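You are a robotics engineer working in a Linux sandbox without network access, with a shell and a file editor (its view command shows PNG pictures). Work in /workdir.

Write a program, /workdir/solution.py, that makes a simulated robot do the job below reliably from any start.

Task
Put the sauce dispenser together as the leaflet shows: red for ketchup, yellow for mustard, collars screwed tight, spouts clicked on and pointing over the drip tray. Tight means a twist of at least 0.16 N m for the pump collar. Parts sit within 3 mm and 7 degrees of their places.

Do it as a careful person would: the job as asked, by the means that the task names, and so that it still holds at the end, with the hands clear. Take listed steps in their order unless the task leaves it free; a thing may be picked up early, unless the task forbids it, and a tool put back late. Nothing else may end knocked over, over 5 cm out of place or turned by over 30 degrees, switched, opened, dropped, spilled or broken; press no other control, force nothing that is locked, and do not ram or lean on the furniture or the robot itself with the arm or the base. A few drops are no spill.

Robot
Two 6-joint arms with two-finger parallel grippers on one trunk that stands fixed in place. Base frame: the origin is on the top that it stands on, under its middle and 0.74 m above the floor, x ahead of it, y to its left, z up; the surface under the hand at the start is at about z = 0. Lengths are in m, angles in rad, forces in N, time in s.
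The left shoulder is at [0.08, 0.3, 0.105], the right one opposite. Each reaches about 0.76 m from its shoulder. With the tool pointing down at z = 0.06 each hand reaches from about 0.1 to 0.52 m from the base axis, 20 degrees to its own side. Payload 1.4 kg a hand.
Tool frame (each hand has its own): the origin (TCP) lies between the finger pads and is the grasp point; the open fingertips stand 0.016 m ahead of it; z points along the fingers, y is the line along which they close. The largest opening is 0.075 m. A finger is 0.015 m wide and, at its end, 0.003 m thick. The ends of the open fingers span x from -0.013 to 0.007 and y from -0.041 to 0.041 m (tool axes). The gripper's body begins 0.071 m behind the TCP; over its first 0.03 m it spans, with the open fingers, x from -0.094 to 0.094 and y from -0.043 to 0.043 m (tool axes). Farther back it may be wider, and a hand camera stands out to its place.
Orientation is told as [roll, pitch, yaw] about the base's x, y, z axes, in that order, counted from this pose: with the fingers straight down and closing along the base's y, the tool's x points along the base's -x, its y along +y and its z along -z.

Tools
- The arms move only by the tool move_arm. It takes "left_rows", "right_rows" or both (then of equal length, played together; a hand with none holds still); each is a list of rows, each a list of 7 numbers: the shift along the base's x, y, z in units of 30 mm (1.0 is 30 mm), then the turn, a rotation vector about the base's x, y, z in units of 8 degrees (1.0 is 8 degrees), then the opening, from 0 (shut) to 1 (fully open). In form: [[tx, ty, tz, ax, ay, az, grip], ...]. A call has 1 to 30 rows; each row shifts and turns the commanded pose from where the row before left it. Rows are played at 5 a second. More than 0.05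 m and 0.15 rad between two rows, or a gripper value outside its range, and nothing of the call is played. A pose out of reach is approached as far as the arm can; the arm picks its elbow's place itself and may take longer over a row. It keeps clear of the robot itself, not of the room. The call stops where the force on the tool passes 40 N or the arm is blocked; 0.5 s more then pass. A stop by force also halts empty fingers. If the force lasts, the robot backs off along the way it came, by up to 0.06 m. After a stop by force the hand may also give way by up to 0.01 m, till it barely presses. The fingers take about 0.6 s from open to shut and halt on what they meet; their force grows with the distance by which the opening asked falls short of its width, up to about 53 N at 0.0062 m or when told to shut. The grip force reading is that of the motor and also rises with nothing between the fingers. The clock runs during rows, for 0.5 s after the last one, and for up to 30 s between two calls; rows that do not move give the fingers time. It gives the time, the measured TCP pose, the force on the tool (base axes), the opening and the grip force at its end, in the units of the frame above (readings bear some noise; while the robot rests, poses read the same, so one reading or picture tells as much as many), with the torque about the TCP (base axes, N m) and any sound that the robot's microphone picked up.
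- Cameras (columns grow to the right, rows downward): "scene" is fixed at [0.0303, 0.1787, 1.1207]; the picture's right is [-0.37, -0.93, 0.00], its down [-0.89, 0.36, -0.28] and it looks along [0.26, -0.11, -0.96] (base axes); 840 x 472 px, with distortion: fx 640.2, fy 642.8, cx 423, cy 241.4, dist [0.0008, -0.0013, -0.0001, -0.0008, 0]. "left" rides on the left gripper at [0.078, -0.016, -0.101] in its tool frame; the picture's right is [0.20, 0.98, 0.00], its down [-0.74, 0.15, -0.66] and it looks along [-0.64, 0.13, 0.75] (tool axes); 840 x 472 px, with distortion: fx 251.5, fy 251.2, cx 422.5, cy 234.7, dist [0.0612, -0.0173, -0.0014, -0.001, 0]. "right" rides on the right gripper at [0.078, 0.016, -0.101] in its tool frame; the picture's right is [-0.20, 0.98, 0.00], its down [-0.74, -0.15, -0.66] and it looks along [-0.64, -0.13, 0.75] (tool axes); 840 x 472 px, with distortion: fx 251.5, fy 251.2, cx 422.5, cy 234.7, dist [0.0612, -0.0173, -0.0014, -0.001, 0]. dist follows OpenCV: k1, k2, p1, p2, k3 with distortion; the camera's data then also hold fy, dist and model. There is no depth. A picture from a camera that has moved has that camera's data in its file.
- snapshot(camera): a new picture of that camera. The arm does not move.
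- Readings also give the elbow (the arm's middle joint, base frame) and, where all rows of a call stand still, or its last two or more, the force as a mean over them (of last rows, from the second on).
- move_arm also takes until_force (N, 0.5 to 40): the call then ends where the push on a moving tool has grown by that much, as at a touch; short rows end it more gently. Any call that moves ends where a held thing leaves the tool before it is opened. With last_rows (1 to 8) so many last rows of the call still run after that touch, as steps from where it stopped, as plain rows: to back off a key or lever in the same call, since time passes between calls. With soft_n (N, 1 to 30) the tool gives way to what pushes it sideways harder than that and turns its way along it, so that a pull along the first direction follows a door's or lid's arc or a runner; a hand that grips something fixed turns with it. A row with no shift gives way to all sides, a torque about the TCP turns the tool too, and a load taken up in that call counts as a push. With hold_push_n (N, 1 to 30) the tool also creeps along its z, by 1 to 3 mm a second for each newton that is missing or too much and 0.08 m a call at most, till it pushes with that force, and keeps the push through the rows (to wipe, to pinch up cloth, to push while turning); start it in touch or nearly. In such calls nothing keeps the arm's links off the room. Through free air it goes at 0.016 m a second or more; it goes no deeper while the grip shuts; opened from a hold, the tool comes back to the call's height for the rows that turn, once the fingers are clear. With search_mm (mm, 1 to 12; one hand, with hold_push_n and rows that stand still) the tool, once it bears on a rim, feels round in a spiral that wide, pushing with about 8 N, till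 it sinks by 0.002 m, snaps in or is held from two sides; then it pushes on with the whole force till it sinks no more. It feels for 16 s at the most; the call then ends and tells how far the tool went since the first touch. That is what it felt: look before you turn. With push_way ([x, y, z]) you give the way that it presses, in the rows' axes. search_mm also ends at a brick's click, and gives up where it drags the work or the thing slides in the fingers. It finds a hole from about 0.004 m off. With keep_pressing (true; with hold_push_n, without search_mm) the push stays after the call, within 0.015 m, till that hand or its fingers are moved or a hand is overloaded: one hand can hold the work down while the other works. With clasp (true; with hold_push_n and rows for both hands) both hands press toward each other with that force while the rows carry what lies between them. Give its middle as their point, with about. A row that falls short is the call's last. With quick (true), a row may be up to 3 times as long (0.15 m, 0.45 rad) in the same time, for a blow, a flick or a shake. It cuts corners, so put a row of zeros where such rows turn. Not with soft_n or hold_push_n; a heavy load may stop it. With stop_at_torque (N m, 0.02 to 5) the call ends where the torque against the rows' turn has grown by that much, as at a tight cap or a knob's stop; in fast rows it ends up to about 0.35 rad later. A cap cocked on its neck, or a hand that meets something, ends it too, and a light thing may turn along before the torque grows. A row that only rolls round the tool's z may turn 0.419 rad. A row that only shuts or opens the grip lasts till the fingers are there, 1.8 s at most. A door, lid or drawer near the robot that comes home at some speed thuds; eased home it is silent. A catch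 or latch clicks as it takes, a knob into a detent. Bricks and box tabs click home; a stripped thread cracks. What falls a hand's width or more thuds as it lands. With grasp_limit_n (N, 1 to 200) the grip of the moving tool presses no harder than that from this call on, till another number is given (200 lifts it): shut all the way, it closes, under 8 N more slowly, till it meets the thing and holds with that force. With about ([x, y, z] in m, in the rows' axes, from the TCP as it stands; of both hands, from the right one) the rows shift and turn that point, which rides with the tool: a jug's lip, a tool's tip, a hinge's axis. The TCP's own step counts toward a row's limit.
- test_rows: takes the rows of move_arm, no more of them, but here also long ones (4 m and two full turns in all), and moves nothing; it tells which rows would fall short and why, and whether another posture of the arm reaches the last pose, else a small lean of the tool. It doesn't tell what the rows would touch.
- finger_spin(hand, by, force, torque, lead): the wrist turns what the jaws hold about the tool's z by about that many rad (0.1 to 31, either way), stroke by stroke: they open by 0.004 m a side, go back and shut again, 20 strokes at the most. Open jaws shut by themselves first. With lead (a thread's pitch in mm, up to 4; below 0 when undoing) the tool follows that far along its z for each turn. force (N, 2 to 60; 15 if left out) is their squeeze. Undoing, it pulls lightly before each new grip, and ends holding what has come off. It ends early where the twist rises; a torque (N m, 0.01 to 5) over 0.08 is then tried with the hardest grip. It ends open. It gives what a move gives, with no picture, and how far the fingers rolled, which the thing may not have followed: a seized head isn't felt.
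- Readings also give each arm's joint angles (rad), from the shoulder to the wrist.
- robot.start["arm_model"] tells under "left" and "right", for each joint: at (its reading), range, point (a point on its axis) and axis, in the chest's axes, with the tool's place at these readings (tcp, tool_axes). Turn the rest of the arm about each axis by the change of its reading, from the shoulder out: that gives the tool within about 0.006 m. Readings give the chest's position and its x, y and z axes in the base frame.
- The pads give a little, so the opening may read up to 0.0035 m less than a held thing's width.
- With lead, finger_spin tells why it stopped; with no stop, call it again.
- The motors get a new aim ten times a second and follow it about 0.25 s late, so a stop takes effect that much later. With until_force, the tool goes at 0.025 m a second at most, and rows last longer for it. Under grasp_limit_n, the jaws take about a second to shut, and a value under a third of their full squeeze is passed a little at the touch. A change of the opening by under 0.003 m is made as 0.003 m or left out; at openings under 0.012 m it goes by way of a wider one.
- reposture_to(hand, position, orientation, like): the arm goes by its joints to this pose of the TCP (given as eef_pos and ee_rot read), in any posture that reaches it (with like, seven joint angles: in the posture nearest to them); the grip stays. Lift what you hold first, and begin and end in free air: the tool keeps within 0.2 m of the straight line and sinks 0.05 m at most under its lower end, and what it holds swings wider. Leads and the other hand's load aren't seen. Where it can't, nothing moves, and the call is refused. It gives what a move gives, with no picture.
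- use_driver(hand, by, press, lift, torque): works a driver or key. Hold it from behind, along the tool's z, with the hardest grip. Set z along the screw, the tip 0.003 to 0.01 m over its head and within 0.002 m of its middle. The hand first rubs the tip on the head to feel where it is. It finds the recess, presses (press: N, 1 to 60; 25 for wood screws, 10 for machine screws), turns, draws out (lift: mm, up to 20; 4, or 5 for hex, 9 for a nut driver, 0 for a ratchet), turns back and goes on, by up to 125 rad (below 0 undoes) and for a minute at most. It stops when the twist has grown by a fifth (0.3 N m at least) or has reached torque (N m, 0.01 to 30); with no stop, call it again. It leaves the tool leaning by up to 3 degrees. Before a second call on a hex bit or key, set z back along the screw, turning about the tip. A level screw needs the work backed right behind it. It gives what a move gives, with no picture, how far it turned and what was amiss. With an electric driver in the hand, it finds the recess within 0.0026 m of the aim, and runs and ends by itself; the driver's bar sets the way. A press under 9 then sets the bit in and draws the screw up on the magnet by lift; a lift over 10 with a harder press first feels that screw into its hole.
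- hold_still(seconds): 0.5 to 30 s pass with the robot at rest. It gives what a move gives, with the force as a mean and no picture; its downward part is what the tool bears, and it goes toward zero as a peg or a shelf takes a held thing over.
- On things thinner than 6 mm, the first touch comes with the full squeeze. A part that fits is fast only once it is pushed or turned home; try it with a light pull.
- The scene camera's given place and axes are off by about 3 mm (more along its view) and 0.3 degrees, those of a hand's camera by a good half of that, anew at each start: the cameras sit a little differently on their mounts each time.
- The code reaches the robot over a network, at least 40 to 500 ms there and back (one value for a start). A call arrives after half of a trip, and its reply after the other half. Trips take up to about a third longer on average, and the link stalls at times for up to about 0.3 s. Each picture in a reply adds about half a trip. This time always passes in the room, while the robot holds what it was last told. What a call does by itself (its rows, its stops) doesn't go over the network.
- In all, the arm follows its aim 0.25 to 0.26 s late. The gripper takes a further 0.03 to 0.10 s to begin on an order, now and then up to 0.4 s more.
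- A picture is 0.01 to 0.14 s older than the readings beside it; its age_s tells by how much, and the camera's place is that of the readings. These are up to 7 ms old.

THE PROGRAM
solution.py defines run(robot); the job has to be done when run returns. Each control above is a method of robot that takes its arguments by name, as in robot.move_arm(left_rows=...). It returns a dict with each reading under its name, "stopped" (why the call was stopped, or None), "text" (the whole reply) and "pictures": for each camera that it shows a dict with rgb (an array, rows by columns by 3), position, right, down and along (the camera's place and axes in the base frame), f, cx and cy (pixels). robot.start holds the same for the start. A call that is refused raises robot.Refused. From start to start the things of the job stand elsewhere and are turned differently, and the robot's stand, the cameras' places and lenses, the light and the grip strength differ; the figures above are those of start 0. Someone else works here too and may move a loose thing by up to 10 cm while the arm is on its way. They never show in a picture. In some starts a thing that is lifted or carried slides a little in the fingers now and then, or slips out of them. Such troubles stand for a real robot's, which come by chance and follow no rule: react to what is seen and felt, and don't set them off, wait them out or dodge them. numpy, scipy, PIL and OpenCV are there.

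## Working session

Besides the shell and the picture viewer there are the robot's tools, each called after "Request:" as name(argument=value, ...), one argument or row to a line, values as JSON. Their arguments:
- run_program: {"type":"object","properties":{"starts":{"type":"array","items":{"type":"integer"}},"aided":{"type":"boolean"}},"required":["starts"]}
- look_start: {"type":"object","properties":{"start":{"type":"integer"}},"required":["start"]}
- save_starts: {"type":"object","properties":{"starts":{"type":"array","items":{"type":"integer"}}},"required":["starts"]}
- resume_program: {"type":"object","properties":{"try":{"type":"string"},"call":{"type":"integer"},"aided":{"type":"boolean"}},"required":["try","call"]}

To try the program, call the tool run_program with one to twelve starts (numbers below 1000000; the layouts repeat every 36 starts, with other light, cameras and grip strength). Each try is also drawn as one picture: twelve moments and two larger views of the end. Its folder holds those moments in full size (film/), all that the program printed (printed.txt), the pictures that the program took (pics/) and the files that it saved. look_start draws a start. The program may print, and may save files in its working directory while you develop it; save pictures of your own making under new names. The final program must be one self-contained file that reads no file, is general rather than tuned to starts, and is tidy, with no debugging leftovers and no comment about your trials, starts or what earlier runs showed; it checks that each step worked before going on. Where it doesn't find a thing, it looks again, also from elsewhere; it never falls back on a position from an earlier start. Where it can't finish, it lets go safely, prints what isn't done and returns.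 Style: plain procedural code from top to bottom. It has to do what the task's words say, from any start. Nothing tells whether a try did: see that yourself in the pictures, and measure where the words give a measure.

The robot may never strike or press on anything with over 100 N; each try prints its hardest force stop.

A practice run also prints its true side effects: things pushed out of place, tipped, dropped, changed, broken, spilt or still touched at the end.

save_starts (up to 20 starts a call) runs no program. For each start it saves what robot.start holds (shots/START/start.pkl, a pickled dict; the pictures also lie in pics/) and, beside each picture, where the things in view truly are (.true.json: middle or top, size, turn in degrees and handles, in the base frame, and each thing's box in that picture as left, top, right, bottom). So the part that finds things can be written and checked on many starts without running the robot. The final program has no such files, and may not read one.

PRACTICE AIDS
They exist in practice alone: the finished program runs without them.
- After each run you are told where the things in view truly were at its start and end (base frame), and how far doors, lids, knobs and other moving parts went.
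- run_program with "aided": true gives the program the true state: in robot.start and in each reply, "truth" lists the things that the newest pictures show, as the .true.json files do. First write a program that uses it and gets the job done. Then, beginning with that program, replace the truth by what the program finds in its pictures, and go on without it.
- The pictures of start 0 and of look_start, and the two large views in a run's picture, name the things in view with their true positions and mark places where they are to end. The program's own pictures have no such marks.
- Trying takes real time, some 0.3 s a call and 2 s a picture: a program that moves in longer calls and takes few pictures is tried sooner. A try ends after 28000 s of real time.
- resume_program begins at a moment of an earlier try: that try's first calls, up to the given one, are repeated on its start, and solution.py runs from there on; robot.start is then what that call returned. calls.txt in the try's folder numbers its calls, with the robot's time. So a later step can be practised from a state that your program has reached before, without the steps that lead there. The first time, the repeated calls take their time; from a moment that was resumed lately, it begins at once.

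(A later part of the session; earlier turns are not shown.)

```bash
cd /workdir && cat src/i_grasp.py src/k_job.py; cat dev.py; cat ed.py
```

```text
# ---------------------------------------------------------------- choosing grasps

TILTS = np.array([-15, 0, 12, 24, 35, 45, 55, 65, 75]) * DEG
SPINS = turn("z", np.arange(24) * 15 * DEG)
BACK_OFF, LIFT = 45 * MM, 35 * MM


def grips(places, tilts=TILTS, pad=(1, 0, 8)):
    """Tool poses with the pad on each place (a frame on the part, closing along its y), at each tilt."""
    tools = turn("y", -tilts) @ DOWN @ shift(*np.multiply(pad, -MM))
    return (np.reshape(places, (-1, 1, 4, 4)) @ tools).reshape(-1, 4, 4)


def part(width, holds, alike, seat, entry, release, capture, force=200):
    """How a part is handled.

    holds: tool poses in its frame. alike: the turns that leave it as it is.
    seat, entry, release: the height of its foot when it is home, where it meets its place, and where it is let go.
    capture: how far off it may be and still go in.
    """
    return SimpleNamespace(width=width * MM, holds=holds, alike=alike, seat=seat * MM, entry=entry * MM,
                           release=release * MM, capture=capture * MM, force=force)


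TRAY_HOLDS = grips([shift(0, -23 * MM, 19 * MM) @ spin @ shift(x * MM) for spin in SPINS[::12] for x in (-30, -45, -75)]
                   + [shift(93 * MM, 0, 19 * MM) @ spin for spin in SPINS[6::12]])
SPOUT_HOLDS = grips(shift(z=14 * MM) @ turn("z", np.add.outer([90, 270], [0, -20, 20, -40, 40]) * DEG))
SPOUT_HOLDS = SPOUT_HOLDS[distance_to("spout", apply(SPOUT_HOLDS, hand_balls("left", 36 * MM)[:, :3])).min(1) > 1.5 * MM]
BALL_TURNS = (SPINS[:, None] @ shift(z=9.5 * MM) @ turn("y", -TILTS) @ shift(z=-9.5 * MM)).reshape(-1, 4, 4)
PARTS = {
    "tray": part(2, TRAY_HOLDS, SPINS[::12], 4, 10, 5, 2),
    "barrel": part(36, grips(shift(z=93 * MM)), SPINS, 29, 104, 31, 2.4),
    "ball": part(19, grips(shift(z=9.5 * MM), TILTS[1:2], (2, 0, 11)), BALL_TURNS, 33.5, 124, 128, 4, force=25),
    "spring": part(26, grips(shift(z=32 * MM)), SPINS, 55, 126, 108, 1.1),
    "plunger": part(13, grips(shift(z=68 * MM)), SPINS, 95, 126, 97, 2.4),
    "collar": part(47.4, grips(shift(z=34 * MM)), SPINS, 92, 139, 104, 2.2),
    "spout": part(34, SPOUT_HOLDS, SPINS[:1], 163, 175, 164, 1.5),
}
ROD_TOP = PARTS["spout"].entry


def approach_height(kind):
    """Where a part's foot comes to before it goes down to its place; a collar has to clear the rod."""
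    return (ROD_TOP if kind == "collar" else PARTS[kind].entry) + 16 * MM


def open_for(kind):
    return min(PARTS[kind].width + (20 if kind == "tray" else 30) * MM, FULL_OPENING)


def strain(hand, tools, opening, skip):
    """How awkward each tool pose is; infinite where the hand can't go."""
    q = joints_for(hand, tools)
    room, cost = joint_room(q), np.full(len(tools), np.inf)
    can = room > 0.035
    if can.any():
        gap = clearance(hand, q[can], opening, skip, at_work=True)
        reach = norm(tools[can, :2, 3] - base_of(hand)[:2], axis=1)
        awkward = 0.03 / room[can] + 0.006 / (np.maximum(gap, 0) + 0.003) + 0.3 * q[can, 4] ** 2 + 0.05 * q[can, 5] ** 2 + reach ** 2
        cost[can] = np.where(gap > 0, awkward, np.inf)
    return cost


def ways_to_hold(hand, thing, T, rise, holds):
    """For each hold of the thing at pose T: the cost of its best version, and that tool pose.

    The hand must also be able to back off, and to lift the thing by rise.
    """
    how = PARTS[thing.kind]
    tools = (T @ how.alike[:, None] @ holds).reshape(-1, 4, 4)
    cost = 0.5 * np.arccos(-tools[:, 2, 2].clip(-1, 1)) ** 2
    for failed in S.failed:
        cost += 0.5 * (failed.hand == hand) * (np.minimum(*[norm(tools - T, axis=(1, 2)) for T in (failed.take, failed.put)]) < 0.45)
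    for poses, opening in ((tools, open_for(thing.kind)), (shift(z=rise) @ tools, how.width), (tools @ shift(z=-BACK_OFF), open_for(thing.kind))):
        left = np.isfinite(cost)
        cost[left] += strain(hand, poses[left], opening, thing) / 2
    cost = cost.reshape(len(how.alike), -1)
    best = cost.argmin(0), np.arange(cost.shape[1])
    off_centre = norm(holds[:, :2, 3], axis=1) ** 2 * 100 * (thing.kind == "tray")
    return cost[best] + off_centre, tools.reshape(*cost.shape, 4, 4)[best]


def options(thing, T, rise=LIFT):
    return {hand: ways_to_hold(hand, thing, T, rise, PARTS[thing.kind].holds) for hand in SIDE}


def cheapest(thing, take, put, goal):
    """The best plan for one hand to take the thing and put it at the goal, from the options for each."""
    hand = min(SIDE, key=lambda hand: (take[hand][0] + put[hand][0]).min())
    costs = take[hand][0] + put[hand][0]
    k = costs.argmin()
    return SimpleNamespace(thing=thing, hand=hand, cost=costs[k], take=take[hand][1][k], put=put[hand][1][k], goal=goal)


def free_spots(thing):
    """Poses in which the thing can be set down well clear of all else, the handiest first."""
    places = np.array([[x, y, 0] for x in np.arange(0.16, 0.53, 0.04) for y in np.arange(-0.52, 0.53, 0.04)])
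    gap = gap_to_things(places + [0, 0, 0.015], np.ptp(POINTS[thing.kind][:, :2], axis=0).min() / 2, thing)
    reach = np.array([norm(places - base_of(hand), axis=1) for hand in SIDE])
    merit = 4 * gap - np.maximum(reach.max(0), 0.36) - 3 * np.maximum(0.22 - reach.min(0), 0)
    chosen = []
    for place in places[np.argsort(-merit)][np.sort(-merit) < 1]:
        if len(chosen) < 14 and all(norm(place - other) > 0.07 for other in chosen):
            spins = SPINS[::3] if thing.kind == "spout" else SPINS[:12:3] if thing.kind == "tray" else SPINS[:1]
            poses = shift(*place) @ spins
            poses = poses[gap_to_things(apply(poses, SURFACE_BALLS[thing.kind][:, :3]), 0, thing).min(1) > 25 * MM]
            chosen += [place] * bool(len(poses))
            yield from poses


def plan_detour(thing, take, put):
    """Where no hand can bring the thing straight to its place: the best move to a spot from which one can."""
    best, least = None, np.inf
    for spot in free_spots(thing):
        there = options(thing, spot)
        plan = cheapest(thing, take, there, spot)
        cost = plan.cost + min(cheapest(thing, there, put, None).cost, 20 + min(there[hand][0].min() for hand in SIDE))
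        if cost < least:
            best, least = plan, cost
    return best


# ---------------------------------------------------------------- the job

STEPS = [("tray", "front")] + [(kind, place) for kind in ("barrel", "ball", "spring", "plunger") for place in ("red", "yellow")] \
    + [(kind, place) for place in ("red", "yellow") for kind in ("collar", "tighten")] + [("spout", "red"), ("spout", "yellow")]


def still_missing():
    return [thing for thing in S.missing if thing.kind != "rest"]


def scene_views():
    """Pictures of the scene camera with the arms parked in two ways, so that they hide nothing in both."""
    views = []
    for swing in (-0.15, 1.0):
        for hand in SIDE:
            park(hand, (swing, swing + 0.3, swing - 0.3))
        views.append(look("scene"))
        mark("scene", views[-1])  #DEV
    return views


def look_around(views):
    """Looks all round both arms with the hand cameras till nothing is missing."""
    for swing in (0, -0.8, 0.8, -1.6, 1.6, -2.2):
        for hand in SIDE:
            if not still_missing():
                return
            S.slack[hand] = np.eye(4)
            poses = shift(*base_of(hand)) @ turn("z", swing * SIDE[hand]) @ shift(np.array([0.26, 0.2, 0.15]), 0, 0.25)
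            q = joints_for(hand, poses @ turn("y", -20 * DEG) @ DOWN)
            q = q[joint_room(q) > 0.05]
            q = q[clearance(hand, q, FULL_OPENING) > 25 * MM]
            if len(q) and park(OTHER[hand]) and travel(hand, q[0]):
                views.append(look(hand))
                mark("around", views[-1])  #DEV
                update_map(views)


def survey():
    """Maps the table and calibrates the arms."""
    views = [view_of("scene", S.robot.start["pictures"]["scene"])]
    for hand in SIDE:
        travel(hand, np.r_[S.q[hand][0], TUCKED[1:]])
    views += scene_views()
    update_map(views)
    need(all(thing is not S.dispenser for thing in S.missing), "the dispenser is nowhere to be seen")
    map_room(views)
    views = calibrate(views)
    for thing in loose("ball") + loose("spring"):
        lose(thing)
    update_map(views)
    look_around(views)
    map_room(views)
    for view in views:  #DEV
        mark("survey", view)  #DEV
    log("SURVEY", [(t.kind, terr(t)) for t in S.things if terr(t) is None or norm(terr(t)[:2]) > 6], "missing", [t.kind for t in S.missing])  #DEV


def parts_for(kind, place):
    return [thing for thing in loose(kind) if thing.colour in (None, place)]


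def bring(kind, place):
    """Picks up a part for the place, by way of a spot on the table if need be. Gives the hand that has it."""
    for _ in range(4):
        update_map([look("scene")])
        if not parts_for(kind, place) or any(thing is S.dispenser for thing in S.missing):
            views = scene_views()
            update_map(views)
            look_around(views)
            S.ghosts = []
        need(parts_for(kind, place), f"the {kind} is nowhere to be seen")
        need(all(thing is not S.dispenser for thing in S.missing), "the dispenser is nowhere to be seen")
        S.slack = {hand: np.eye(4) for hand in SIDE}
        goal = S.dispenser.T @ PLACES[place] @ shift(z=PARTS[kind].release)
        ways = [(thing, options(thing, thing.T), options(thing, goal, approach_height(kind) - PARTS[kind].release)) for thing in parts_for(kind, place)]
        plan = min((cheapest(thing, take, put, goal) for thing, take, put in ways), key=lambda plan: plan.cost)
        if plan.cost < 7:
            pick(plan)
            return plan.hand
        detours = [detour for detour in (plan_detour(*way) for way in ways) if detour]
        need(detours, f"no hand can reach the {kind}")
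        plan = min(detours, key=lambda plan: plan.cost)
        pick(plan)
        set_down(plan.hand, plan.goal)
    raise Setback(f"no hand can bring the {kind} to its place")


def recover():
    """Leaves both hands empty and clear of things."""
    for hand in SIDE:
        thing = S.held[hand]
        if thing and holding(hand):
            try:
                put_aside(hand)
            except Setback as trouble:
                print("Setback:", trouble)
        if S.held[hand]:
            let_go(hand)
            if thing.T[2, 3] > 5 * MM:
                lose(thing)
        elif clearance(hand, S.q[hand][None], S.opening[hand])[0] < 15 * MM:
            set_grip(hand, max(S.opening[hand], S.grip[hand] * FULL_OPENING))
            back_off(hand)


def carry_out(kind, place):
    """Does one step. After a setback it is tried again, by preference with another hold."""
    S.failed = []
    for _ in range(6):
        S.plan = None
        try:
            if kind == "tighten":
                screw_down(place)
            else:
                fit(bring(kind, place), place)
            log("DONE", kind, place)  #DEV
            return True
        except Setback as trouble:
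            print("Setback:", trouble)
            log("SETBACK", trouble)  #DEV
            S.failed += [S.plan] if S.plan else []
            recover()
    return False


def run(robot):
    begin(robot)
    steps = list(STEPS)
    try:
        survey()
        checkpoint(steps)  #DEV
        while steps and carry_out(*steps[0]):
            steps.pop(0)
            checkpoint(steps)  #DEV
    except Setback as trouble:
        print("Setback:", trouble)
    for hand in SIDE:
        park(hand)
    print("Not done: " + ", ".join(f"{kind} ({place})" for kind, place in steps) if steps else "The dispenser is put together.")


# ================================================================ DEV
import sys as _sys, pickle as _pickle, copy as _copy, time as _time, traceback as _tb, os as _os
np.set_printoptions(precision=3, suppress=True, linewidth=200)
D = SimpleNamespace(held='', bear='', sunk=[], points=[], cands=[], found=lambda t, f: log('  found', t.kind, t.colour, np.round(sorted([x[0] for x in f])[::-1][:4], 2), t.T[:2, 3], 'err', terr(t)), calls=[], truth={}, out=None, views=[], n=0, t0=_time.process_time())
KIND = {'sauce dispenser': 'dispenser', 'drip tray': 'tray', 'pump barrel': 'barrel', 'valve ball': 'ball', 'pump spring': 'spring',
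        'pump plunger': 'plunger', 'pump collar': 'collar', 'pump spout': 'spout', 'ball rest': 'rest'}


def log(*a):
    print(f"[{D.n} {getattr(S, 'reply', {}).get('time', 0):.0f}s]", *a, file=D.out or _sys.stdout, flush=True)


class Rec:
    def __init__(self, robot):
        self.r, self.start, self.Refused = robot, robot.start, robot.Refused
        D.calls.append(('start', {}, robot.start))
        D.truth = robot.start.get('truth')

    def __getattr__(self, name):
        def call(**kw):
            try:
                r = getattr(self.r, name)(**kw)
            except self.Refused as e:
                log('REFUSED', name, e); D.calls.append((name, kw, str(e)))
                raise
            D.n += 1
            std = ('time', 'left_', 'right_', 'chest', 'left joints', 'right joints', 'truth')
            note = ' | '.join(l for l in r['text'].split('\n') if not l.startswith(std))
            if name != 'snapshot' and (note or r['stopped']):
                log('  NOTE', name, r['stopped'], note[:400])
            if r.get('truth') and name == 'snapshot':
                D.truth = r['truth']
            slim = dict(r)
            if r.get('pictures'):
                slim['pictures'] = {c: {k: (v if k != 'rgb' else D.n) for k, v in p.items()} for c, p in r['pictures'].items()}
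            D.calls.append((name, kw, slim))
            return r
        return call


def true_things(truth=None):
    out = []
    for t in truth or D.truth or []:
        if t['name'] in KIND:
            k = KIND[t['name']]
            T = shift(*t['centre'][:2], t['foot_top_z'][0]) @ turn('z', t['yaw'] * DEG)
            out.append((k, T @ shift(y=0.035) if k == 'spout' else T, t))
    return out


def truth_of(thing):
    c = [(norm(np.array(t['centre']) - middle_of(thing)), T, t) for k, T, t in true_things() if k == thing.kind]
    return min(c, key=lambda x: x[0])[2] if c else None


def brief(t):
    return t and (t['name'], t['centre'], t['yaw'], t['tilt'], t['foot_top_z'])


def mark(tag, view):
    """Keeps the program's belief at a picture, for drawing it later."""
    D.views.append(dict(tag=tag, n=view.n, camera=view.camera, T=view.T.copy(), f=view.f, centre=view.centre, dist=view.dist,
                        things=_copy.deepcopy(S.things), q=dict(S.q), opening=dict(S.opening), calibration=dict(S.calibration),
                        robot=np.packbits(view.robot), truth=D.truth, grip=dict(S.grip), held={h: bool(t) for h, t in S.held.items()},
                        extra={k: _copy.deepcopy(getattr(S, k)) for k in ('scene_error', 'slack')}))


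def terr(thing):
    t = truth_of(thing)
    if not t:
        return None
    e = (middle_of(thing) - t['centre']) / MM
    if thing.kind in HEADINGS:
        period = 360 if thing.kind in ('spout', 'dispenser') else 180
        e = np.r_[e, (heading(thing.T) / DEG - t['yaw'] + period / 2) % period - period / 2]
    return e.round(1)


def rel_err(thing):
    e, d = terr(thing), terr(S.dispenser)
    return None if e is None or d is None else ((e[:3] - d[:3]).round(1), truth_of(thing)['tilt'])


def checkpoint(steps):
    state = {k: v for k, v in vars(S).items() if k not in ('robot', 'reply')}
    state['room'] = np.packbits(S.room == 0)
    D.points.append((D.n, list(steps), _copy.deepcopy(state)))
    dump()


def dump():
    _pickle.dump(dict(calls=D.calls, views=D.views, points=D.points, first=getattr(D, 'first', None)), open('log.pkl', 'wb'))


_run = run


def run(robot):
    D.out = open('dbg.txt', 'w')
    robot = Rec(robot)
    try:
        if RESUME:
            resumed(robot, *RESUME)
        else:
            _run(robot)
    except Exception:
        log(_tb.format_exc())
        print(_tb.format_exc()[-600:])
    log('cpu', round(_time.process_time() - D.t0), 'rss', __import__('resource').getrusage(0).ru_maxrss // 1000)
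    dump()


def resume(robot, run, n):
    """Takes up the state that an earlier try had at its checkpoint at call n."""
    lg = _pickle.load(open(f'/workdir/runs/{run}/log.pkl', 'rb'))
    D.first = lg.get('first') or lg['calls'][0][2]
    _, steps, state = [p for p in lg['points'] if p[0] == n][0]
    S.failed = []
    vars(S).update(state)
    set_room(np.unpackbits(state['room']).reshape(MAP_SIZE) > 0)
    D.n, S.robot = n, robot
    take_readings(robot.start)
    return steps


def resumed(robot, run, n, then=None):
    steps = resume(robot, run, n)
    if then:
        return globals()[then](steps)
    while steps and carry_out(*steps[0]):
        steps.pop(0)
        checkpoint(steps)
    for hand in SIDE:
        park(hand)
    print('left', steps)
def sub(f,a,b,n=1):
    import glob
    f=glob.glob('/workdir/src/'+f+'*')[0] if not f.endswith('.py') else '/workdir/'+f
    s=open(f).read(); assert s.count(a)==n,(f,a,s.count(a)); open(f,'w').write(s.replace(a,b))
def cut(f,a,b,new):
    """Replaces from a up to (not including) b; b None: to the end."""
    import glob
    f=glob.glob('/workdir/src/'+f+'*')[0] if not f.endswith('.py') else '/workdir/'+f
    s=open(f).read(); assert s.count(a)==1,(f,a,s.count(a)); i=s.index(a); j=len(s) if b is None else s.index(b,i+1)
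    open(f,'w').write(s[:i]+new+s[j:])
```

```bash
cd /workdir && cat src/j_handle.py
```

```text
# ---------------------------------------------------------------- picking up and setting down

class Setback(Exception):
    """Something didn't go as planned; the step is taken up again."""


def need(condition, trouble):
    if not condition:
        raise Setback(trouble)


def go_to(hand, tool):
    """Travels to a tool pose. What pictures told of the arm's error doesn't hold there."""
    S.slack[hand] = np.eye(4)
    take_readings(S.reply)
    need(travel(hand, joints_for(hand, tool)), "no free way for the arm")


def add_slack(view, correction):
    """Corrects where the picture's camera, and with it the hand, is believed to be."""
    hand = view.camera
    S.slack[hand], view.T = correction @ S.slack[hand], correction @ view.T
    if S.held[hand]:
        S.held[hand].T = correction @ S.held[hand].T


def see_loose(hand, thing):
    """Finds the thing in the hand's picture. Gives how far from its supposed place it is."""
    view, before = look(hand), thing.T
    if before[2, 3] > 3 * MM or leaning(before) > 1 * DEG:
        score = match = fit_near(view, thing, before, before, [3, 3, 3, 2, 2, 2 if thing.kind in HEADINGS else 0.01])
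    else:
        mask_known([view], thing)
        thing.T = climb([view], thing, before)
        match = fit_standing(view, thing, 1.5)
        score = evidence([view], thing, thing.T)[0]
        add_slack(view, shift(z=-thing.T[2, 3]))
        thing.T = shift(z=-thing.T[2, 3]) @ thing.T
    log("  loose", thing.kind, round(score, 2), round(match, 2), difference(thing.T, before)[:3] / MM, "err", terr(thing))  #DEV
    mark("loose", view)  #DEV
    if match < 0.3 or (score < 0.2 and match < 0.7):
        S.ghosts.append((thing.kind, before[:3, 3]))
        lose(thing)
        update_map([look("scene"), view])
        raise Setback(f"the {thing.kind} is no longer where it was")
    return norm(thing.T[:3, 3] - before[:3, 3])


def holding(hand):
    return S.opening[hand] > max(PARTS[S.held[hand].kind].width - 5 * MM, 0.8 * MM)


def fit_held(view):
    """The pose near the believed one that lays the held part best over the picture, and how well it does."""
    thing, tool = S.held[view.camera], tool_now(view.camera)
    believed, doubt, fits = thing.T, [1.5, 0.7, 1.5, 0.5, 2, 0.5], []
    for drop in (0, 3, 6, 10):
        thing.T = shift(z=-drop * MM) @ believed
        motion, match = refit(view, [thing], tool, doubt, np.zeros(6), 0 if drop else 0.5)
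        fits.append((motion @ thing.T, match - (0.04 if drop else 0)))
    thing.T = believed
    return max(fits, key=lambda fit: fit[1])


def check_held(view, just_lifted=False):
    """Measures how the part sits in the fingers. Later on, it counts as slid only if that fits the picture clearly better."""
    thing, tool = S.held[view.camera], tool_now(view.camera)
    need(holding(view.camera), f"the {thing.kind} slipped out of the fingers")
    before = refine(view, [thing], tool, [0.3] * 6, reaches=(2, 2))[1]
    for gain in (-1 if just_lifted else 0.1, 0.04, 0.04):
        T, match = fit_held(view)
        D.held = f"held {before:.2f} {match:.2f} {difference(T @ inv(thing.in_hand), tool) / [MM, MM, MM, DEG, DEG, DEG]}" if gain != 0.04 else D.held  #DEV
        if match < before + gain:
            break
        log("    slid?", round(before, 2), round(match, 2), difference(T, thing.T) / [MM, MM, MM, DEG, DEG, DEG]) if gain > 0 else mark("held", view)  #DEV
        thing.T, thing.in_hand, before = T, inv(tool) @ T, match
    need(before > 0.3, f"the {thing.kind} doesn't sit in the fingers as it should")


def pick(plan):
    """Takes the thing and lifts it. Its frame is then the one that it is to have at the plan's goal."""
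    hand, thing, how = plan.hand, plan.thing, PARTS[plan.thing.kind]
    hold, S.plan = inv(thing.T) @ plan.take, plan
    log("PICK", thing.kind, hand, round(plan.cost, 2), "tilt", round(np.arccos(-plan.take[2, 2]) / DEG), round(np.arccos(-plan.put[2, 2]) / DEG), "at", thing.T[:2, 3], "to", plan.goal[:3, 3])  #DEV
    park(OTHER[hand])
    set_grip(hand, open_for(thing.kind))
    go_to(hand, plan.take @ shift(z=-BACK_OFF))
    need(see_loose(hand, thing) < 20 * MM, f"the {thing.kind} has been moved")
    settle(hand, thing.T @ hold @ shift(z=-BACK_OFF), 4 * MM)
    need(glide(hand, thing.T @ hold @ shift(z=-3 * MM)), f"the hand can't get to the {thing.kind}")
    need(see_loose(hand, thing) < 10 * MM, f"the {thing.kind} has been moved")
    settle(hand, thing.T @ hold)
    log("  miss", difference(thing.T @ hold, tool_now(hand))[:3] / MM)  #DEV
    need(norm(difference(thing.T @ hold, tool_now(hand))[:3]) < 4 * MM, f"the hand can't get to the {thing.kind}")
    set_grip(hand, 0, how.force)
    in_hand = inv(tool_now(hand)) @ thing.T
    thing.in_hand = shift(y=-apply(in_hand, hold[:3, 3])[1]) @ in_hand
    thing.state, S.held[hand] = "held", thing
    need(holding(hand) and S.opening[hand] < how.width + 4 * MM, f"the fingers missed the {thing.kind}")
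    glide(hand, shift(z=LIFT) @ tool_now(hand))
    need(holding(hand), f"the {thing.kind} slipped out of the fingers")
    if thing.kind != "ball":
        check_held(look(hand), just_lifted=True)
    log("  lifted", round(S.opening[hand] / MM, 1), D.held, "err", terr(thing))  #DEV
    thing.in_hand = thing.in_hand @ hold @ inv(plan.put) @ plan.goal
    take_readings(S.reply)


def sink(hand, done, steps=10):
    """Lets the hand down by the shoulder alone, a little at a time. True once done(), False if it meets something."""
    resync(hand)
    command, lever, stalls = S.q[hand] + DROOP, -jacobian(hand, np.zeros(3))[2, 1], 0
    for _ in range(steps):
        if done() or stalls == 2:
            break
        before = tool_now(hand)[2, 3]
        command[1] = S.q[hand][1] + DROOP[1] + FRICTION[1] + 0.011 + 0.008 * stalls
        moved = send(hand, [command] * 2) and before - tool_now(hand)[2, 3] > lever * (0.003 + 0.003 * stalls)
        stalls = 0 if moved else stalls + 1 if S.synced[hand] else 2
        D.sunk.append(round(float(tool_now(hand)[2, 3] / MM), 1))  #DEV
    reached = done()
    relax(hand)
    return reached


def back_off(hand):
    away = tool_now(hand) @ shift(z=-BACK_OFF)
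    return glide(hand, away) or glide(hand, shift(z=BACK_OFF) @ tool_now(hand))


def let_go(hand):
    thing = S.held[hand]
    set_grip(hand, open_for(thing.kind))
    thing.state, S.held[hand] = "loose", None
    back_off(hand)


def set_down(hand, spot):
    thing = S.held[hand]
    go_to(hand, shift(z=LIFT) @ spot @ inv(thing.in_hand))
    need(holding(hand), f"the {thing.kind} slipped out of the fingers")
    over = shift(z=7 * MM) @ spot @ inv(thing.in_hand)
    glide(hand, over)
    settle(hand, over, 2 * MM)
    D.sunk = []  #DEV
    sink(hand, lambda: thing.T[2, 3] < -8 * MM)
    log("  set down", D.sunk, thing.T[:3, 3])  #DEV
    let_go(hand)
    thing.T = shift(*thing.T[:2, 3]) @ turn("z", heading(thing.T))


def put_aside(hand):
    """Sets what the hand holds down on the table, as it is held."""
    thing = S.held[hand]
    glide(hand, shift(z=LIFT) @ tool_now(hand))
    ways = [(*ways_to_hold(hand, thing, spot, LIFT, inv(thing.in_hand)[None]), spot) for spot in free_spots(thing)]
    need(ways, f"no room to set the {thing.kind} down")
    cost, tool, spot = min(ways, key=lambda way: way[0][0])
    need(np.isfinite(cost[0]), f"no room to set the {thing.kind} down")
    thing.in_hand = inv(tool[0]) @ spot
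    set_down(hand, spot)


# ---------------------------------------------------------------- fitting a part

def seat_of(kind, place):
    return PLACES[place] @ shift(z=PARTS[kind].seat)


def fitted(kind, place):
    return next((t for t in S.things if t.state == "fitted" and t.kind == kind and t.place == place), None)


def past_held(view):
    """The picture without the pixels at and near what its hand holds."""
    thing, mask = S.held[view.camera], view.robot.astype(np.uint8)
    for pixels in silhouettes(view, thing.kind, thing.T) if thing else []:
        paint(mask, pixels)
    return SimpleNamespace(**{**vars(view), "robot": cv2.dilate(mask, np.ones((5, 5))) > 0})


def take_bearings(hand, place, but=None):
    """Looks, and corrects the hand's believed pose by the dispenser in the picture."""
    view = look(hand)
    frame = S.dispenser.T @ PLACES[place] @ shift(z=0.1 * (place != "front"))
    undo = inv(S.slack[hand])
    add_slack(view, undo)
    marks = [S.dispenser] + [t for t in S.things if t.state == "fitted" and t.kind in ("barrel", "collar") and t is not but]
    motion, match = refit(past_held(view), marks, frame, [4, 4, 3, 0.5, 0.5, 0.7], difference(undo @ frame, frame))
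    add_slack(view, inv(motion))
    D.bear = f"bear {match:.2f} {difference(motion @ frame, frame) / [MM, MM, MM, DEG, DEG, DEG]}"  #DEV
    if match < 0.45:
        mark("nobearing", view)  #DEV
        log(D.bear)  #DEV
        S.slack[hand] = np.eye(4)
        lose(S.dispenser)
        raise Setback("the dispenser is no longer where it was")
    return view


def find_mouth(view, kind, place):
    """The pose in which a part just meets its place: over the barrel's bore, or over the top of the rod."""
    mouth = S.dispenser.T @ PLACES[place] @ shift(z=PARTS[kind].entry)
    if kind in ("collar", "spout"):
        plunger, upright = fitted("plunger", place), S.dispenser.T @ seat_of("plunger", place)
        fit_near(view, plunger, upright, upright, [0.6, 0.6, 0.3, 1.5, 1.5, 0.01], 0.4)
        mouth[:2, 3] = apply(plunger.T, POINTS["plunger"].max(0) * [0, 0, 1])[:2]
        log("  rod", (mouth[:2, 3] - upright[:2, 3]) / MM)  #DEV
    return mouth


def sinking_slope(hand):
    """The way that the held part's foot takes when the shoulder alone moves, for each unit of height."""
    arc = jacobian(hand, S.held[hand].in_hand[:3, 3])[:3, 1]
    return arc / arc[2]


def line_up(hand, place, goal):
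    """Brings the held part to a little over the goal, from where the shoulder alone will take it there."""
    thing = S.held[hand]
    tilt, spin = {"tray": (0.06, 0.09), "spout": (0.015, 0.03)}.get(thing.kind, (0.015, 0.003))
    within = np.clip(0.35 * PARTS[thing.kind].capture, 0.45 * MM, 1 * MM)

    def state():
        slope, weights = sinking_slope(hand), np.diag([1, 1, 0.2, tilt, tilt, spin])
        weights[:2, 2] = -slope[:2]
        over = shift(*slope * 4.5 * MM) @ goal
        error = weights @ difference(over, thing.T)
        return over, weights, max(norm(error[:2]) / within, norm(error[2:]) / (0.9 * MM))

    trims = 0  #DEV
    for looks in range(8):
        view = take_bearings(hand, place)
        if thing.kind not in SHINY:
            check_held(view)
        if state()[2] < 1 + 0.1 * looks:
            break
        for _ in range(4):
            over, weights, miss = state()
            if miss < 0.9:
                break
            trims += 1  #DEV
            if norm(over[:3, 3] - thing.T[:3, 3]) > 8 * MM:
                glide(hand, over @ inv(thing.in_hand))
            else:
                trim(hand, over @ inv(thing.in_hand), thing.in_hand[:3, 3], weights)
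    mark("hover", view)  #DEV
    log("  lined", looks, trims, round(state()[2], 1), D.bear, D.held, "rel", rel_err(thing))  #DEV
    need(holding(hand), f"the {thing.kind} slipped out of the fingers")
    need(state()[2] < 4, f"the {thing.kind} can't be lined up")


def enter(hand, place):
    """Feels the held part into its place. Each miss narrows down how wrong the pictures are, and so the next aim."""
    thing = S.held[hand]
    how, random = PARTS[thing.kind], np.random.default_rng(0)
    go_to(hand, S.dispenser.T @ PLACES[place] @ shift(z=approach_height(thing.kind)) @ inv(thing.in_hand))
    view = take_bearings(hand, place)
    mouth = find_mouth(view, thing.kind, place)
    ray = (mouth[:3, 3] - view.T[:3, 3]) / norm(mouth[:3, 3] - view.T[:3, 3])
    errors = (0.7 * random.standard_t(4, (1500, 3)) + 1.3 * random.standard_t(4, (1500, 1)) * ray) * MM
    odds, aim = np.ones(len(errors)), np.zeros(3)
    for _ in range(9):
        if thing.kind != "ball":
            check_held(view)
        mark("high", view)  #DEV
        log("  high", D.bear, D.held, "rel", rel_err(thing), "aim", aim / MM)  #DEV
        if thing.kind == "collar":
            settle(hand, shift(z=thing.T[2, 3] - mouth[2, 3]) @ mouth @ inv(thing.in_hand), 3 * MM)
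        glide(hand, shift(*aim) @ mouth @ shift(z=9 * MM) @ inv(thing.in_hand))
        line_up(hand, place, shift(*aim) @ mouth)
        if thing.kind in ("tray", "ball"):
            return aim
        D.sunk = []  #DEV
        above, slope = thing.T[:3, 3] - mouth[:3, 3], sinking_slope(hand)
        entered = sink(hand, lambda: thing.T[2, 3] < mouth[2, 3] + aim[2] - 6.5 * MM)
        met = above + slope * (thing.T[2, 3] - mouth[2, 3] - above[2])
        log("  sunk", entered, D.sunk, (thing.T[:3, 3] - mouth[:3, 3]) / MM, met / MM)  #DEV
        if entered:
            return aim * [1, 1, 0]
        true = met + errors
        odds *= (0.1 + ramp(norm(true[:, :2], axis=1) / how.capture, 0.6, 1.2)) / (1 + ((true[:, 2] + 0.7 * MM) / (1.5 * MM)) ** 2) ** 2
        chances = (norm(errors[:300, None, :2] - errors[:, :2], axis=2) < how.capture) @ odds
        aim = -np.r_[errors[chances.argmax(), :2], odds @ errors[:, 2] / odds.sum()]
        glide(hand, shift(z=16 * MM) @ tool_now(hand))
        view = take_bearings(hand, place)
    raise Setback(f"the {thing.kind} won't go into its place")


def lower(hand, goal):
    """Lowers the held part to the goal in short steps. Gives how far above it the part is stopped."""
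    thing = S.held[hand]
    for _ in range(12):
        height = thing.T[2, 3] - goal[2, 3]
        step = min(height, 12 * MM)
        if height < 1.5 * MM:
            break
        glide(hand, shift(z=height - step) @ goal @ inv(thing.in_hand), 5 * MM)
        if thing.T[2, 3] - goal[2, 3] > height - 0.3 * step:
            break
    log("  lowered", (thing.T[:3, 3] - goal[:3, 3]) / MM, S.reply[hand + "_force"])  #DEV
    return thing.T[2, 3] - goal[2, 3]


def push_command(hand, point, force):
    """The change of the joint commands that makes a point of the tool push down with the force."""
    return -force * jacobian(hand, point)[2] / STIFFNESS


def rub_in(hand):
    """Lets the tray down, loosens the grip so that it can lie flat, and rubs it round till it has dropped into its recess."""
    tray = S.held[hand]
    D.sunk = []  #DEV
    sink(hand, lambda: tray.T[2, 3] < PARTS["tray"].seat - 2 * MM)
    log("  sunk", D.sunk, tray.T[2, 3] / MM, rel_err(tray))  #DEV
    set_grip(hand, 0, 4)
    size, angle = np.sin(np.linspace(0, np.pi, 56)), np.arange(56) * 2 * np.pi / 8
    middle = shift(*tray.T[:3, 3])
    moves = shift(5 * MM * size * np.cos(angle), 5 * MM * size * np.sin(angle), -2 * MM) @ middle @ turn("z", 1.5 * DEG * size * np.sin(0.4 * angle))
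    resync(hand)
    send(hand, leading(hand, joints_for(hand, moves @ inv(middle) @ tool_now(hand))) + push_command(hand, np.zeros(3), 2))
    log("  rubbed", (tray.T[:3, 3] - middle[:3, 3]) / MM, S.reply[hand + "_force"])  #DEV
    relax(hand)


def click_on(hand):
    """Presses the spout down, harder and harder, till it clicks."""
    foot, snaps = S.held[hand].in_hand[:3, 3], S.snaps
    for force in (3, 6, 9, 12, 15, 18, 21, 25, 29):
        down = np.linalg.solve(jacobian(hand, foot), [0, 0, -3 * MM, 0, 0, 0])
        resync(hand)
        send(hand, [S.q[hand] + DROOP + push_command(hand, foot, force) + down + (abs(down) > 0.002) * np.sign(down) * FRICTION] * 2)
        log("  press", force, S.reply[hand + "_force"], round(S.held[hand].T[2, 3] / MM, 1))  #DEV
        if S.snaps > snaps:
            break
    relax(hand)
    need(S.snaps > snaps, "the spout doesn't click on")


def check_seated(hand, thing, place):
    """Looks whether the part that was let go is in its place."""
    view = take_bearings(hand, place)
    seat = S.dispenser.T @ seat_of(thing.kind, place)
    if thing.kind in SHINY:
        barrel = fitted("barrel", place)
        match = refine(view, [barrel], barrel.T, [0.5] * 6, reaches=(2, 2))[1]
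        log("  mouth", round(match, 2), D.bear)  #DEV
        mark("seated", view)  #DEV
        need(match > 0.4, f"the {thing.kind} didn't drop into the barrel")
        return
    start = shift(z=10 * MM) @ seat if thing.kind == "collar" else seat
    thing.T = start
    match = fit_near(view, thing, start, start, [1.5, 1.5, 3, 2, 2, 2 if thing.kind in HEADINGS else 0.01])
    off = difference(thing.T, seat)
    log("  seated", round(match, 2), off / [MM, MM, MM, DEG, DEG, DEG], D.bear, brief(truth_of(thing)))  #DEV
    mark("seated", view)  #DEV
    rise = (apply(thing.T, POINTS[thing.kind]) - apply(seat, POINTS[thing.kind]))[:, 2].max()
    need(match > 0.4 and norm(off[:2]) < 4 * MM and rise < (20 if thing.kind == "collar" else 4) * MM, f"the {thing.kind} isn't in its place")


def fit(hand, place):
    thing = S.held[hand]
    how = PARTS[thing.kind]
    aim = enter(hand, place)
    if thing.kind == "tray":
        rub_in(hand)
    else:
        need(lower(hand, shift(*aim) @ S.dispenser.T @ PLACES[place] @ shift(z=how.release)) < 8 * MM, f"the {thing.kind} jams")
    if thing.kind == "spout":
        click_on(hand)
    let_go(hand)
    if thing.kind in SHINY:
        thing.T = S.dispenser.T @ seat_of(thing.kind, place)
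    check_seated(hand, thing, place)
    if thing.kind != "collar":
        thing.T = S.dispenser.T @ seat_of(thing.kind, place)
    thing.state, thing.place, thing.seat = "fitted", place, inv(S.dispenser.T) @ thing.T


# ---------------------------------------------------------------- screwing a collar down

SCREW_OPENING, PITCH = 68 * MM, 3 * MM


def plan_strokes(collar, place):
    """The hand, the hold and the angles about the neck that give a long stroke."""
    angles, best = np.arange(-360, 360, 5) * DEG, None
    low, high = (S.dispenser.T @ seat_of("collar", place) @ shift(z=z) @ turn("z", angles[:72]) for z in (0, 11 * MM))
    for hand in SIDE:
        for hold in PARTS["collar"].holds:
            cost = np.max([strain(hand, tools, SCREW_OPENING, collar) for tools in (low @ hold, high @ hold)], axis=0)
            cost = np.tile(cost, 2)
            for count in (25, 21, 17, 13, 9, 6):
                worst = np.lib.stride_tricks.sliding_window_view(cost, count).max(1)
                total = worst.min() + 25 / count + 0.5 * np.arccos(-hold[2, 2]) ** 2
                if np.isfinite(total) and (best is None or total < best.cost):
                    best = SimpleNamespace(cost=total, hand=hand, hold=hold, angles=angles[worst.argmin():][:count])
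    need(best, "no hand can turn the collar")
    return best


def is_tight(hand, hold):
    """Twists the collar with a firm grip and about 0.5 N m. True if it doesn't give way."""
    set_grip(hand, 0, 35)
    for _ in range(4):
        before = tool_now(hand)
        neck = shift(*(before @ inv(hold))[:3, 3])
        resync(hand)
        if not send(hand, leading(hand, joints_for(hand, neck @ turn("z", [-0.065]) @ inv(neck) @ before))):
            break
        gave, twist = -difference(tool_now(hand), before)[5], S.reply[hand + "_torque"][2]
        log("  twist", round(gave, 3), twist)  #DEV
        if gave < 0.008 and twist > 0.42:
            return True
        if gave > 0.045:
            break
    return False


def screw_down(place):
    """Turns the collar clockwise in strokes. The light grip is a clutch: it slips rather than strip the thread."""
    collar = fitted("collar", place)
    plan = plan_strokes(collar, place)
    hand, angles = plan.hand, plan.angles
    log("SCREW", hand, round(np.arccos(-plan.hold[2, 2]) / DEG), angles[[0, -1]] / DEG, round(plan.cost, 2))  #DEV
    seat = S.dispenser.T @ seat_of("collar", place)

    def upright():
        return shift(z=max(collar.T[2, 3] - seat[2, 3], 0)) @ seat

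    def tools(angles):
        return upright() @ turn("z", angles) @ plan.hold

    def measure():
        view = take_bearings(hand, place, collar)
        match = fit_near(view, collar, upright(), upright(), [0.5, 0.5, 2, 1, 1, 0.01])
        collar.seat = inv(S.dispenser.T) @ collar.T
        mark("screw", view)  #DEV
        log("  collar", round(match, 2), round((collar.T[2, 3] - seat[2, 3]) / MM, 1), D.bear[:9], brief(truth_of(collar)))  #DEV
        need(match > 0.35, "the collar can't be seen on its neck")
        return collar.T[2, 3] - seat[2, 3]

    park(OTHER[hand])
    set_grip(hand, SCREW_OPENING)
    half = len(angles) // 2
    go_to(hand, tools(angles[half]) @ shift(z=-BACK_OFF))
    measure()
    need(glide(hand, tools(angles[half])), "the hand can't get to the collar")
    back, smooth, tight = angles[half:], True, False
    for stroke in range(int(2000 * DEG / np.ptp(angles))):
        follow(hand, joints_for(hand, tools(back[1::2])))
        if stroke % 3 == 0:
            settle(hand, tools(angles[-1]), 3 * MM)
            measure()
        settle(hand, tools(angles[-1]), 1.5 * MM)
        set_grip(hand, 0, 12)
        need(abs(S.opening[hand] - PARTS["collar"].width) < 5 * MM, "the fingers missed the collar")
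        if not smooth or collar.T[2, 3] - seat[2, 3] < 2.5 * MM:
            tight = is_tight(hand, plan.hold)
            if tight:
                break
            set_grip(hand, 0, 12)
        resync(hand)
        smooth = send(hand, leading(hand, joints_for(hand, tools(angles[-2::-1]))) + push_command(hand, np.zeros(3), 3))
        smooth = smooth and S.reply[hand + "_torque"][2] < 0.2
        log("  stroke", round(S.reply[hand + "_grasp_force"], 1), S.reply[hand + "_torque"], S.reply[hand + "_force"])  #DEV
        relax(hand)
        set_grip(hand, SCREW_OPENING)
        collar.T, back = shift(z=-PITCH * np.ptp(angles) / (2 * np.pi)) @ collar.T, angles
    relax(hand)
    set_grip(hand, SCREW_OPENING)
    follow(hand, joints_for(hand, tools(angles[-2:half - 1:-1] if tight else angles[1:half + 1])))
    back_off(hand)
    need(tight and measure() < 4 * MM, "the collar isn't screwed down tight")
    collar.T, collar.seat = seat, seat_of("collar", place)
```

View /workdir/start0/pics/000_scene.png

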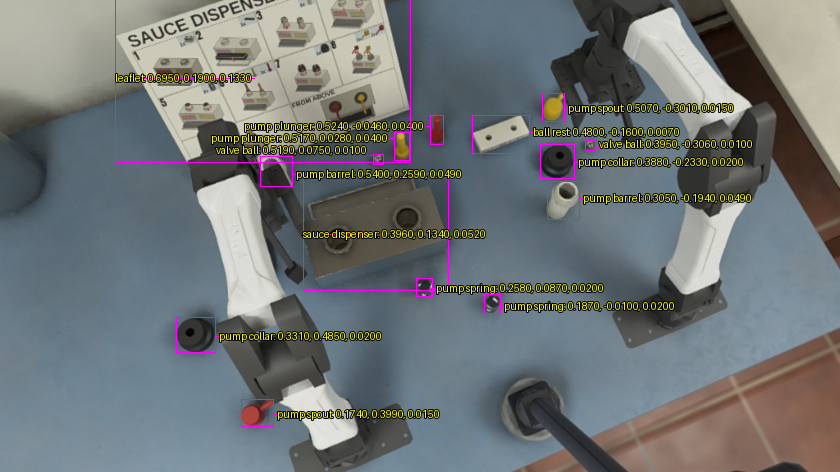

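```bash
cd /workdir && cat t1.py off.py t2.py; cat st.sh lv.sh rel.py; cat show.py; ls runs | tr '\n' ' '
```

```text
from off import *
import time
res={}; t0=time.time()
D.found=lambda t,f:0
for s in [int(a) for a in sys.argv[1:]] or range(36):
    vs,tr=load(s); v=vs['scene']; out=[]; D.cands=[]
    D.truth=tr['scene']; tt=true_things()
    update_map([v])
    for t in S.things:
        e=terr(t); ok=e is not None and norm(e[:2])<16 and (len(e)<4 or abs(e[3])<8)
        mask_known([v],t); sc,sh=evidence([v],t,t.T)
        res.setdefault(t.kind,[]).append((ok,sc))
        if not ok: out.append(f"F:{t.kind[:4]}{sc:.2f}/{sh:.1f}"+(f"y{e[3]:.0f}" if e is not None and len(e)>3 and norm(e[:2])<60 else ''))
    for k,T,x in tt:
        if not any(t.kind==k and norm(t.T[:2,3]-T[:2,3])<.016 for t in S.things):
            mask_known([v]); sh=likeness(v,new_thing(k,'red' if k in('plunger','spout') else None),T)[1]
            if sh>.45: out.append(f"M:{k[:4]}{sh:.1f}")
    if out: print(s,*out,end=' | ',flush=True)
print('\n',time.time()-t0)
for k,r in res.items():
    r=np.array(r); g=r[:,0]>0; print(k,g.sum(),np.percentile(r[g,1],[0,10,50]).round(2),end='; ')
from show import *
import json
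def load(s):
    st=pickle.load(open(f'/workdir/shots/{s}/start.pkl','rb')); begin(RS(st))
    tr={c:json.load(open(f'/workdir/shots/{s}/pics/000_{c}.true.json'))['things'] for c in ('scene','left','right')}
    allt={(t['name'],tuple(t['centre'])):t for c in tr for t in tr[c]}
    D.truth=list(allt.values())
    vs={}
    for c in tr: vs[c]=view_of(c,st['pictures'][c]); vs[c].rgb=st['pictures'][c]['rgb']
    return vs,tr
"""Plan feasibility for all layouts, from the true places."""
from off import *
D.out=open('/dev/null','w')
for s in [int(a) for a in sys.argv[1:]] or range(36):
    vs,tr=load(s); S.things=[]; S.missing=[]
    for k,T,x in true_things():
        t=new_thing(k,None); t.T=T; S.things.append(t)
        if k=='dispenser': S.dispenser=t
    if not any(t.kind=='dispenser' for t in S.things): print(s,'no dispenser'); continue
    for h in SIDE: S.q[h]=TUCKED+[.9*SIDE[h],0,0,0,0,0]
    out=[]
    for kind in PARTS:
        for t in [t for t in S.things if t.kind==kind]:
            take=options(t,t.T); res=[]
            for place in (['front'] if kind=='tray' else ['red','yellow']):
                goal=S.dispenser.T@PLACES[place]@shift(z=PARTS[kind].release)
                put=options(t,goal,approach_height(kind)-PARTS[kind].release)
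                res.append((cheapest(t,take,put,goal).cost,min(put[h][0].min() for h in SIDE)))
            tk=min(take[h][0].min() for h in SIDE); res=np.array(res)
            if tk>4 or res[:,1].max()>4: out.append(f"{kind}@{t.T[0,3]:.2f},{t.T[1,3]:.2f} take {tk:.1f} put {res[:,1].max():.1f}")
            elif res[:,0].min()>7: out.append('d:'+kind[:3])
        S.things=[t for t in S.things if t.kind!=kind]
    print(s,*out,sep='; ',flush=True)
print(clearance('left',S.q['left'][None],.075))
#!/bin/bash
# st.sh RUNPREFIX : one line per start
for d in runs/$1_*; do
  echo "$(basename $d) $(tail -n1 $d/dbg.txt | cut -c1-40) done $(grep -c DONE $d/dbg.txt) | $(grep 'SETBACK\|Error' $d/dbg.txt | sed -E 's/^\[([0-9]+) [0-9]+s\] SETBACK (the )?/\1 /' | cut -c1-42 | head -${2:-8} | tr '\n' ';')"
done
#!/bin/bash
# lv.sh RUN FROM TO [exclude pattern]
awk -v a=$2 -v b=$3 '{n=substr($1,2)+0; if(n>=a&&n<=b) print}' runs/$1/dbg.txt | grep -v "${4:-  found}" | sed -E 's/array//g; s/ +/ /g; s/pump //' | cut -c1-190
import sys,re,glob,numpy as np
R={}
for f in sorted(glob.glob(f'runs/{sys.argv[1]}_*/dbg.txt')):
    kind=None; first=False; s=f.split('start')[1].split('/')[0]
    for l in open(f):
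        m=re.search(r'PICK (\w+) (\w+) \S+ tilt (\d+) (\d+)',l)
        if m: kind=m[1]; cur=dict(s=s,hand=m[2][0],tilt=m[4],rel=None,sunk='',trims=0); R.setdefault(kind,[]).append(cur)
        m=re.search(r'lined (\d+) (\d+) .* rel \(array\(\[(.*?)\]\), (\d+)',l)
        if m:
            cur['trims']+=int(m[2])
            if cur['rel'] is None: cur['rel']=m[3].replace(' ','')+('/%s'%m[4] if kind!='ball' and int(m[4])>2 else '')
        m=re.search(r'sunk (True|False)',l)
        if m: cur['sunk']+=m[1][0]
for k,v in R.items(): print(k.upper(),*[f"{c['s']}{c['hand']}{c['tilt']}:{c['rel']} {c['sunk']}{c['trims']}" for c in v if c['rel']],sep=' | ')
"""show.py RUN [-s scale] [-c cols] [-z x0,y0,x1,y1] [-r] idx...   (no idx: list)"""
import sys,pickle,glob,argparse
import build
from lg import sheet
exec(compile(build.source(True),'sol','exec'))
def logof(run): return pickle.load(open(f'/workdir/runs/{run}/log.pkl','rb'))
import functools,os
@functools.lru_cache(None)
def files_of(run):
    fs=sorted((f for f in glob.glob(f'/workdir/runs/{run}/pics/*.png') if int(os.path.basename(f).split('_')[0])>0),key=lambda f:int(os.path.basename(f).split('_')[0]))
    ns=[p['rgb'] for c in logof(run)['calls'][1:] if isinstance(c[2],dict) for p in (c[2].get('pictures') or {}).values()]
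    return dict(zip(ns[::-1],fs[::-1]))
def rgb_of(run,n,cam): return cv2.imread(files_of(run)[n] if n else f'/workdir/runs/{run}/pics/000_{cam}.png')[:,:,::-1].copy()
class RS:
    def __init__(s,start): s.start=start
def restore(run,lg,m):
    begin(RS(lg.get('first') or lg['calls'][0][2]))
    S.missing=[]; D.truth=m['truth']
    S.things,S.q,S.opening,S.calibration=m['things'],dict(m['q']),m['opening'],m['calibration']
    vars(S).update(m.get('extra',{}))
    S.dispenser=next((t for t in S.things if t.kind=='dispenser'),None)
    rgb=rgb_of(run,m['n'],m['camera'])
    v=SimpleNamespace(camera=m['camera'],T=m['T'],f=m['f'],centre=m['centre'],dist=m['dist'],rgb=rgb,tones=None,n=m['n'],image=cv2.GaussianBlur(rgb.astype(np.float32),(0,0),.6))
    v.q=S.q.get(m['camera']); v.robot=np.unpackbits(m['robot']).reshape(rgb.shape[:2])>0 if 'robot' in m else robot_mask(v)
    return v
def overlay(v,sc=1,robot=True,dots=True,gain=1.0):
    im=cv2.resize(np.clip(v.rgb*gain,0,255).astype(np.uint8),None,fx=sc,fy=sc,interpolation=cv2.INTER_CUBIC)
    if robot:
        cs,_=cv2.findContours(cv2.resize(v.robot.astype(np.uint8),None,fx=sc,fy=sc,interpolation=0),cv2.RETR_LIST,cv2.CHAIN_APPROX_NONE); cv2.drawContours(im,cs,-1,(255,0,255),1)
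    for t in S.things if dots else []:
        e=edge_terms(v,t,t.T[:3,3],2)
        if e:
            for u in e.pixels: cv2.circle(im,tuple(np.round((u+.5)*sc-.5).astype(int)),0 if sc<2.5 else 1,(0,255,0) if t.state!='held' else (0,255,255),-1)
    return im
def crop(run,n,kind,size=520,gain=1.3,dots=True,k=1.1,v=None,t=None):
    if v is None:
        lg=logof(run); m=[m for m in lg['views'] if m['n']==n][-1]; v=restore(run,lg,m)
    if t is None: t=min((t for t in S.things if t.kind==kind),key=lambda t:norm(middle_of(t)-apply(v.T,np.array([0,0,.13]))))
    p=middle_of(t); d=(p-v.T[:3,3])@v.T[:3,2]; u=project(v,p); sc=size/2/(RADIUS[t.kind]/d*v.f[0]*k)
    im=cv2.warpAffine(np.clip(v.rgb*float(gain),0,255).astype(np.uint8),np.array([[sc,0,size/2-sc*u[0]],[0,sc,size/2-sc*u[1]]]),(size,size),flags=cv2.INTER_CUBIC)
    for t in S.things if dots else []:
        e=edge_terms(v,t,t.T[:3,3],2)
        for w in e.pixels if e else []: cv2.circle(im,tuple(np.round((w-u)*sc+size/2).astype(int)),1,(0,255,0),-1)
    return im
if __name__=='__main__':
    ap=argparse.ArgumentParser();ap.add_argument('run');ap.add_argument('idx',nargs='*',type=int);ap.add_argument('-s',type=float,default=1);ap.add_argument('-c',type=int,default=2)
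    ap.add_argument('-z');ap.add_argument('-r',action='store_true');ap.add_argument('-p',action='store_true');ap.add_argument('-g',type=float,default=1.0);a=ap.parse_args()
    lg=logof(a.run)
    if not a.idx: print(' '.join(f"{m['n']}:{m['tag']}" for m in lg['views'])); sys.exit()
    ims=[];labels=[]
    for n in a.idx:
        m=[m for m in lg['views'] if m['n']==n][-1]
        im=overlay(restore(a.run,lg,m),a.s,a.r,not a.p,a.g)
        if a.z: x0,y0,x1,y1=[int(int(x)*a.s) for x in a.z.split(',')]; im=im[y0:y1,x0:x1]
        ims.append(im);labels.append(f"{n} {m['tag']}")
    sheet(ims,'/workdir/v/a.png',a.c,1,labels)
003_start4 004_start4 005_start21 005_start4 005_start40 006_start4 007_start0 007_start4 008_start0 009_start4 010_start4 011_start4 012_start21 013_start21 014_start21 015_start21 016_start21 017_start21 018_start21 019_start21 019_start4 020_start21 021_start1 021_start10 021_start2 021_start21 021_start5 021_start6 021_start8 021_start9 
```

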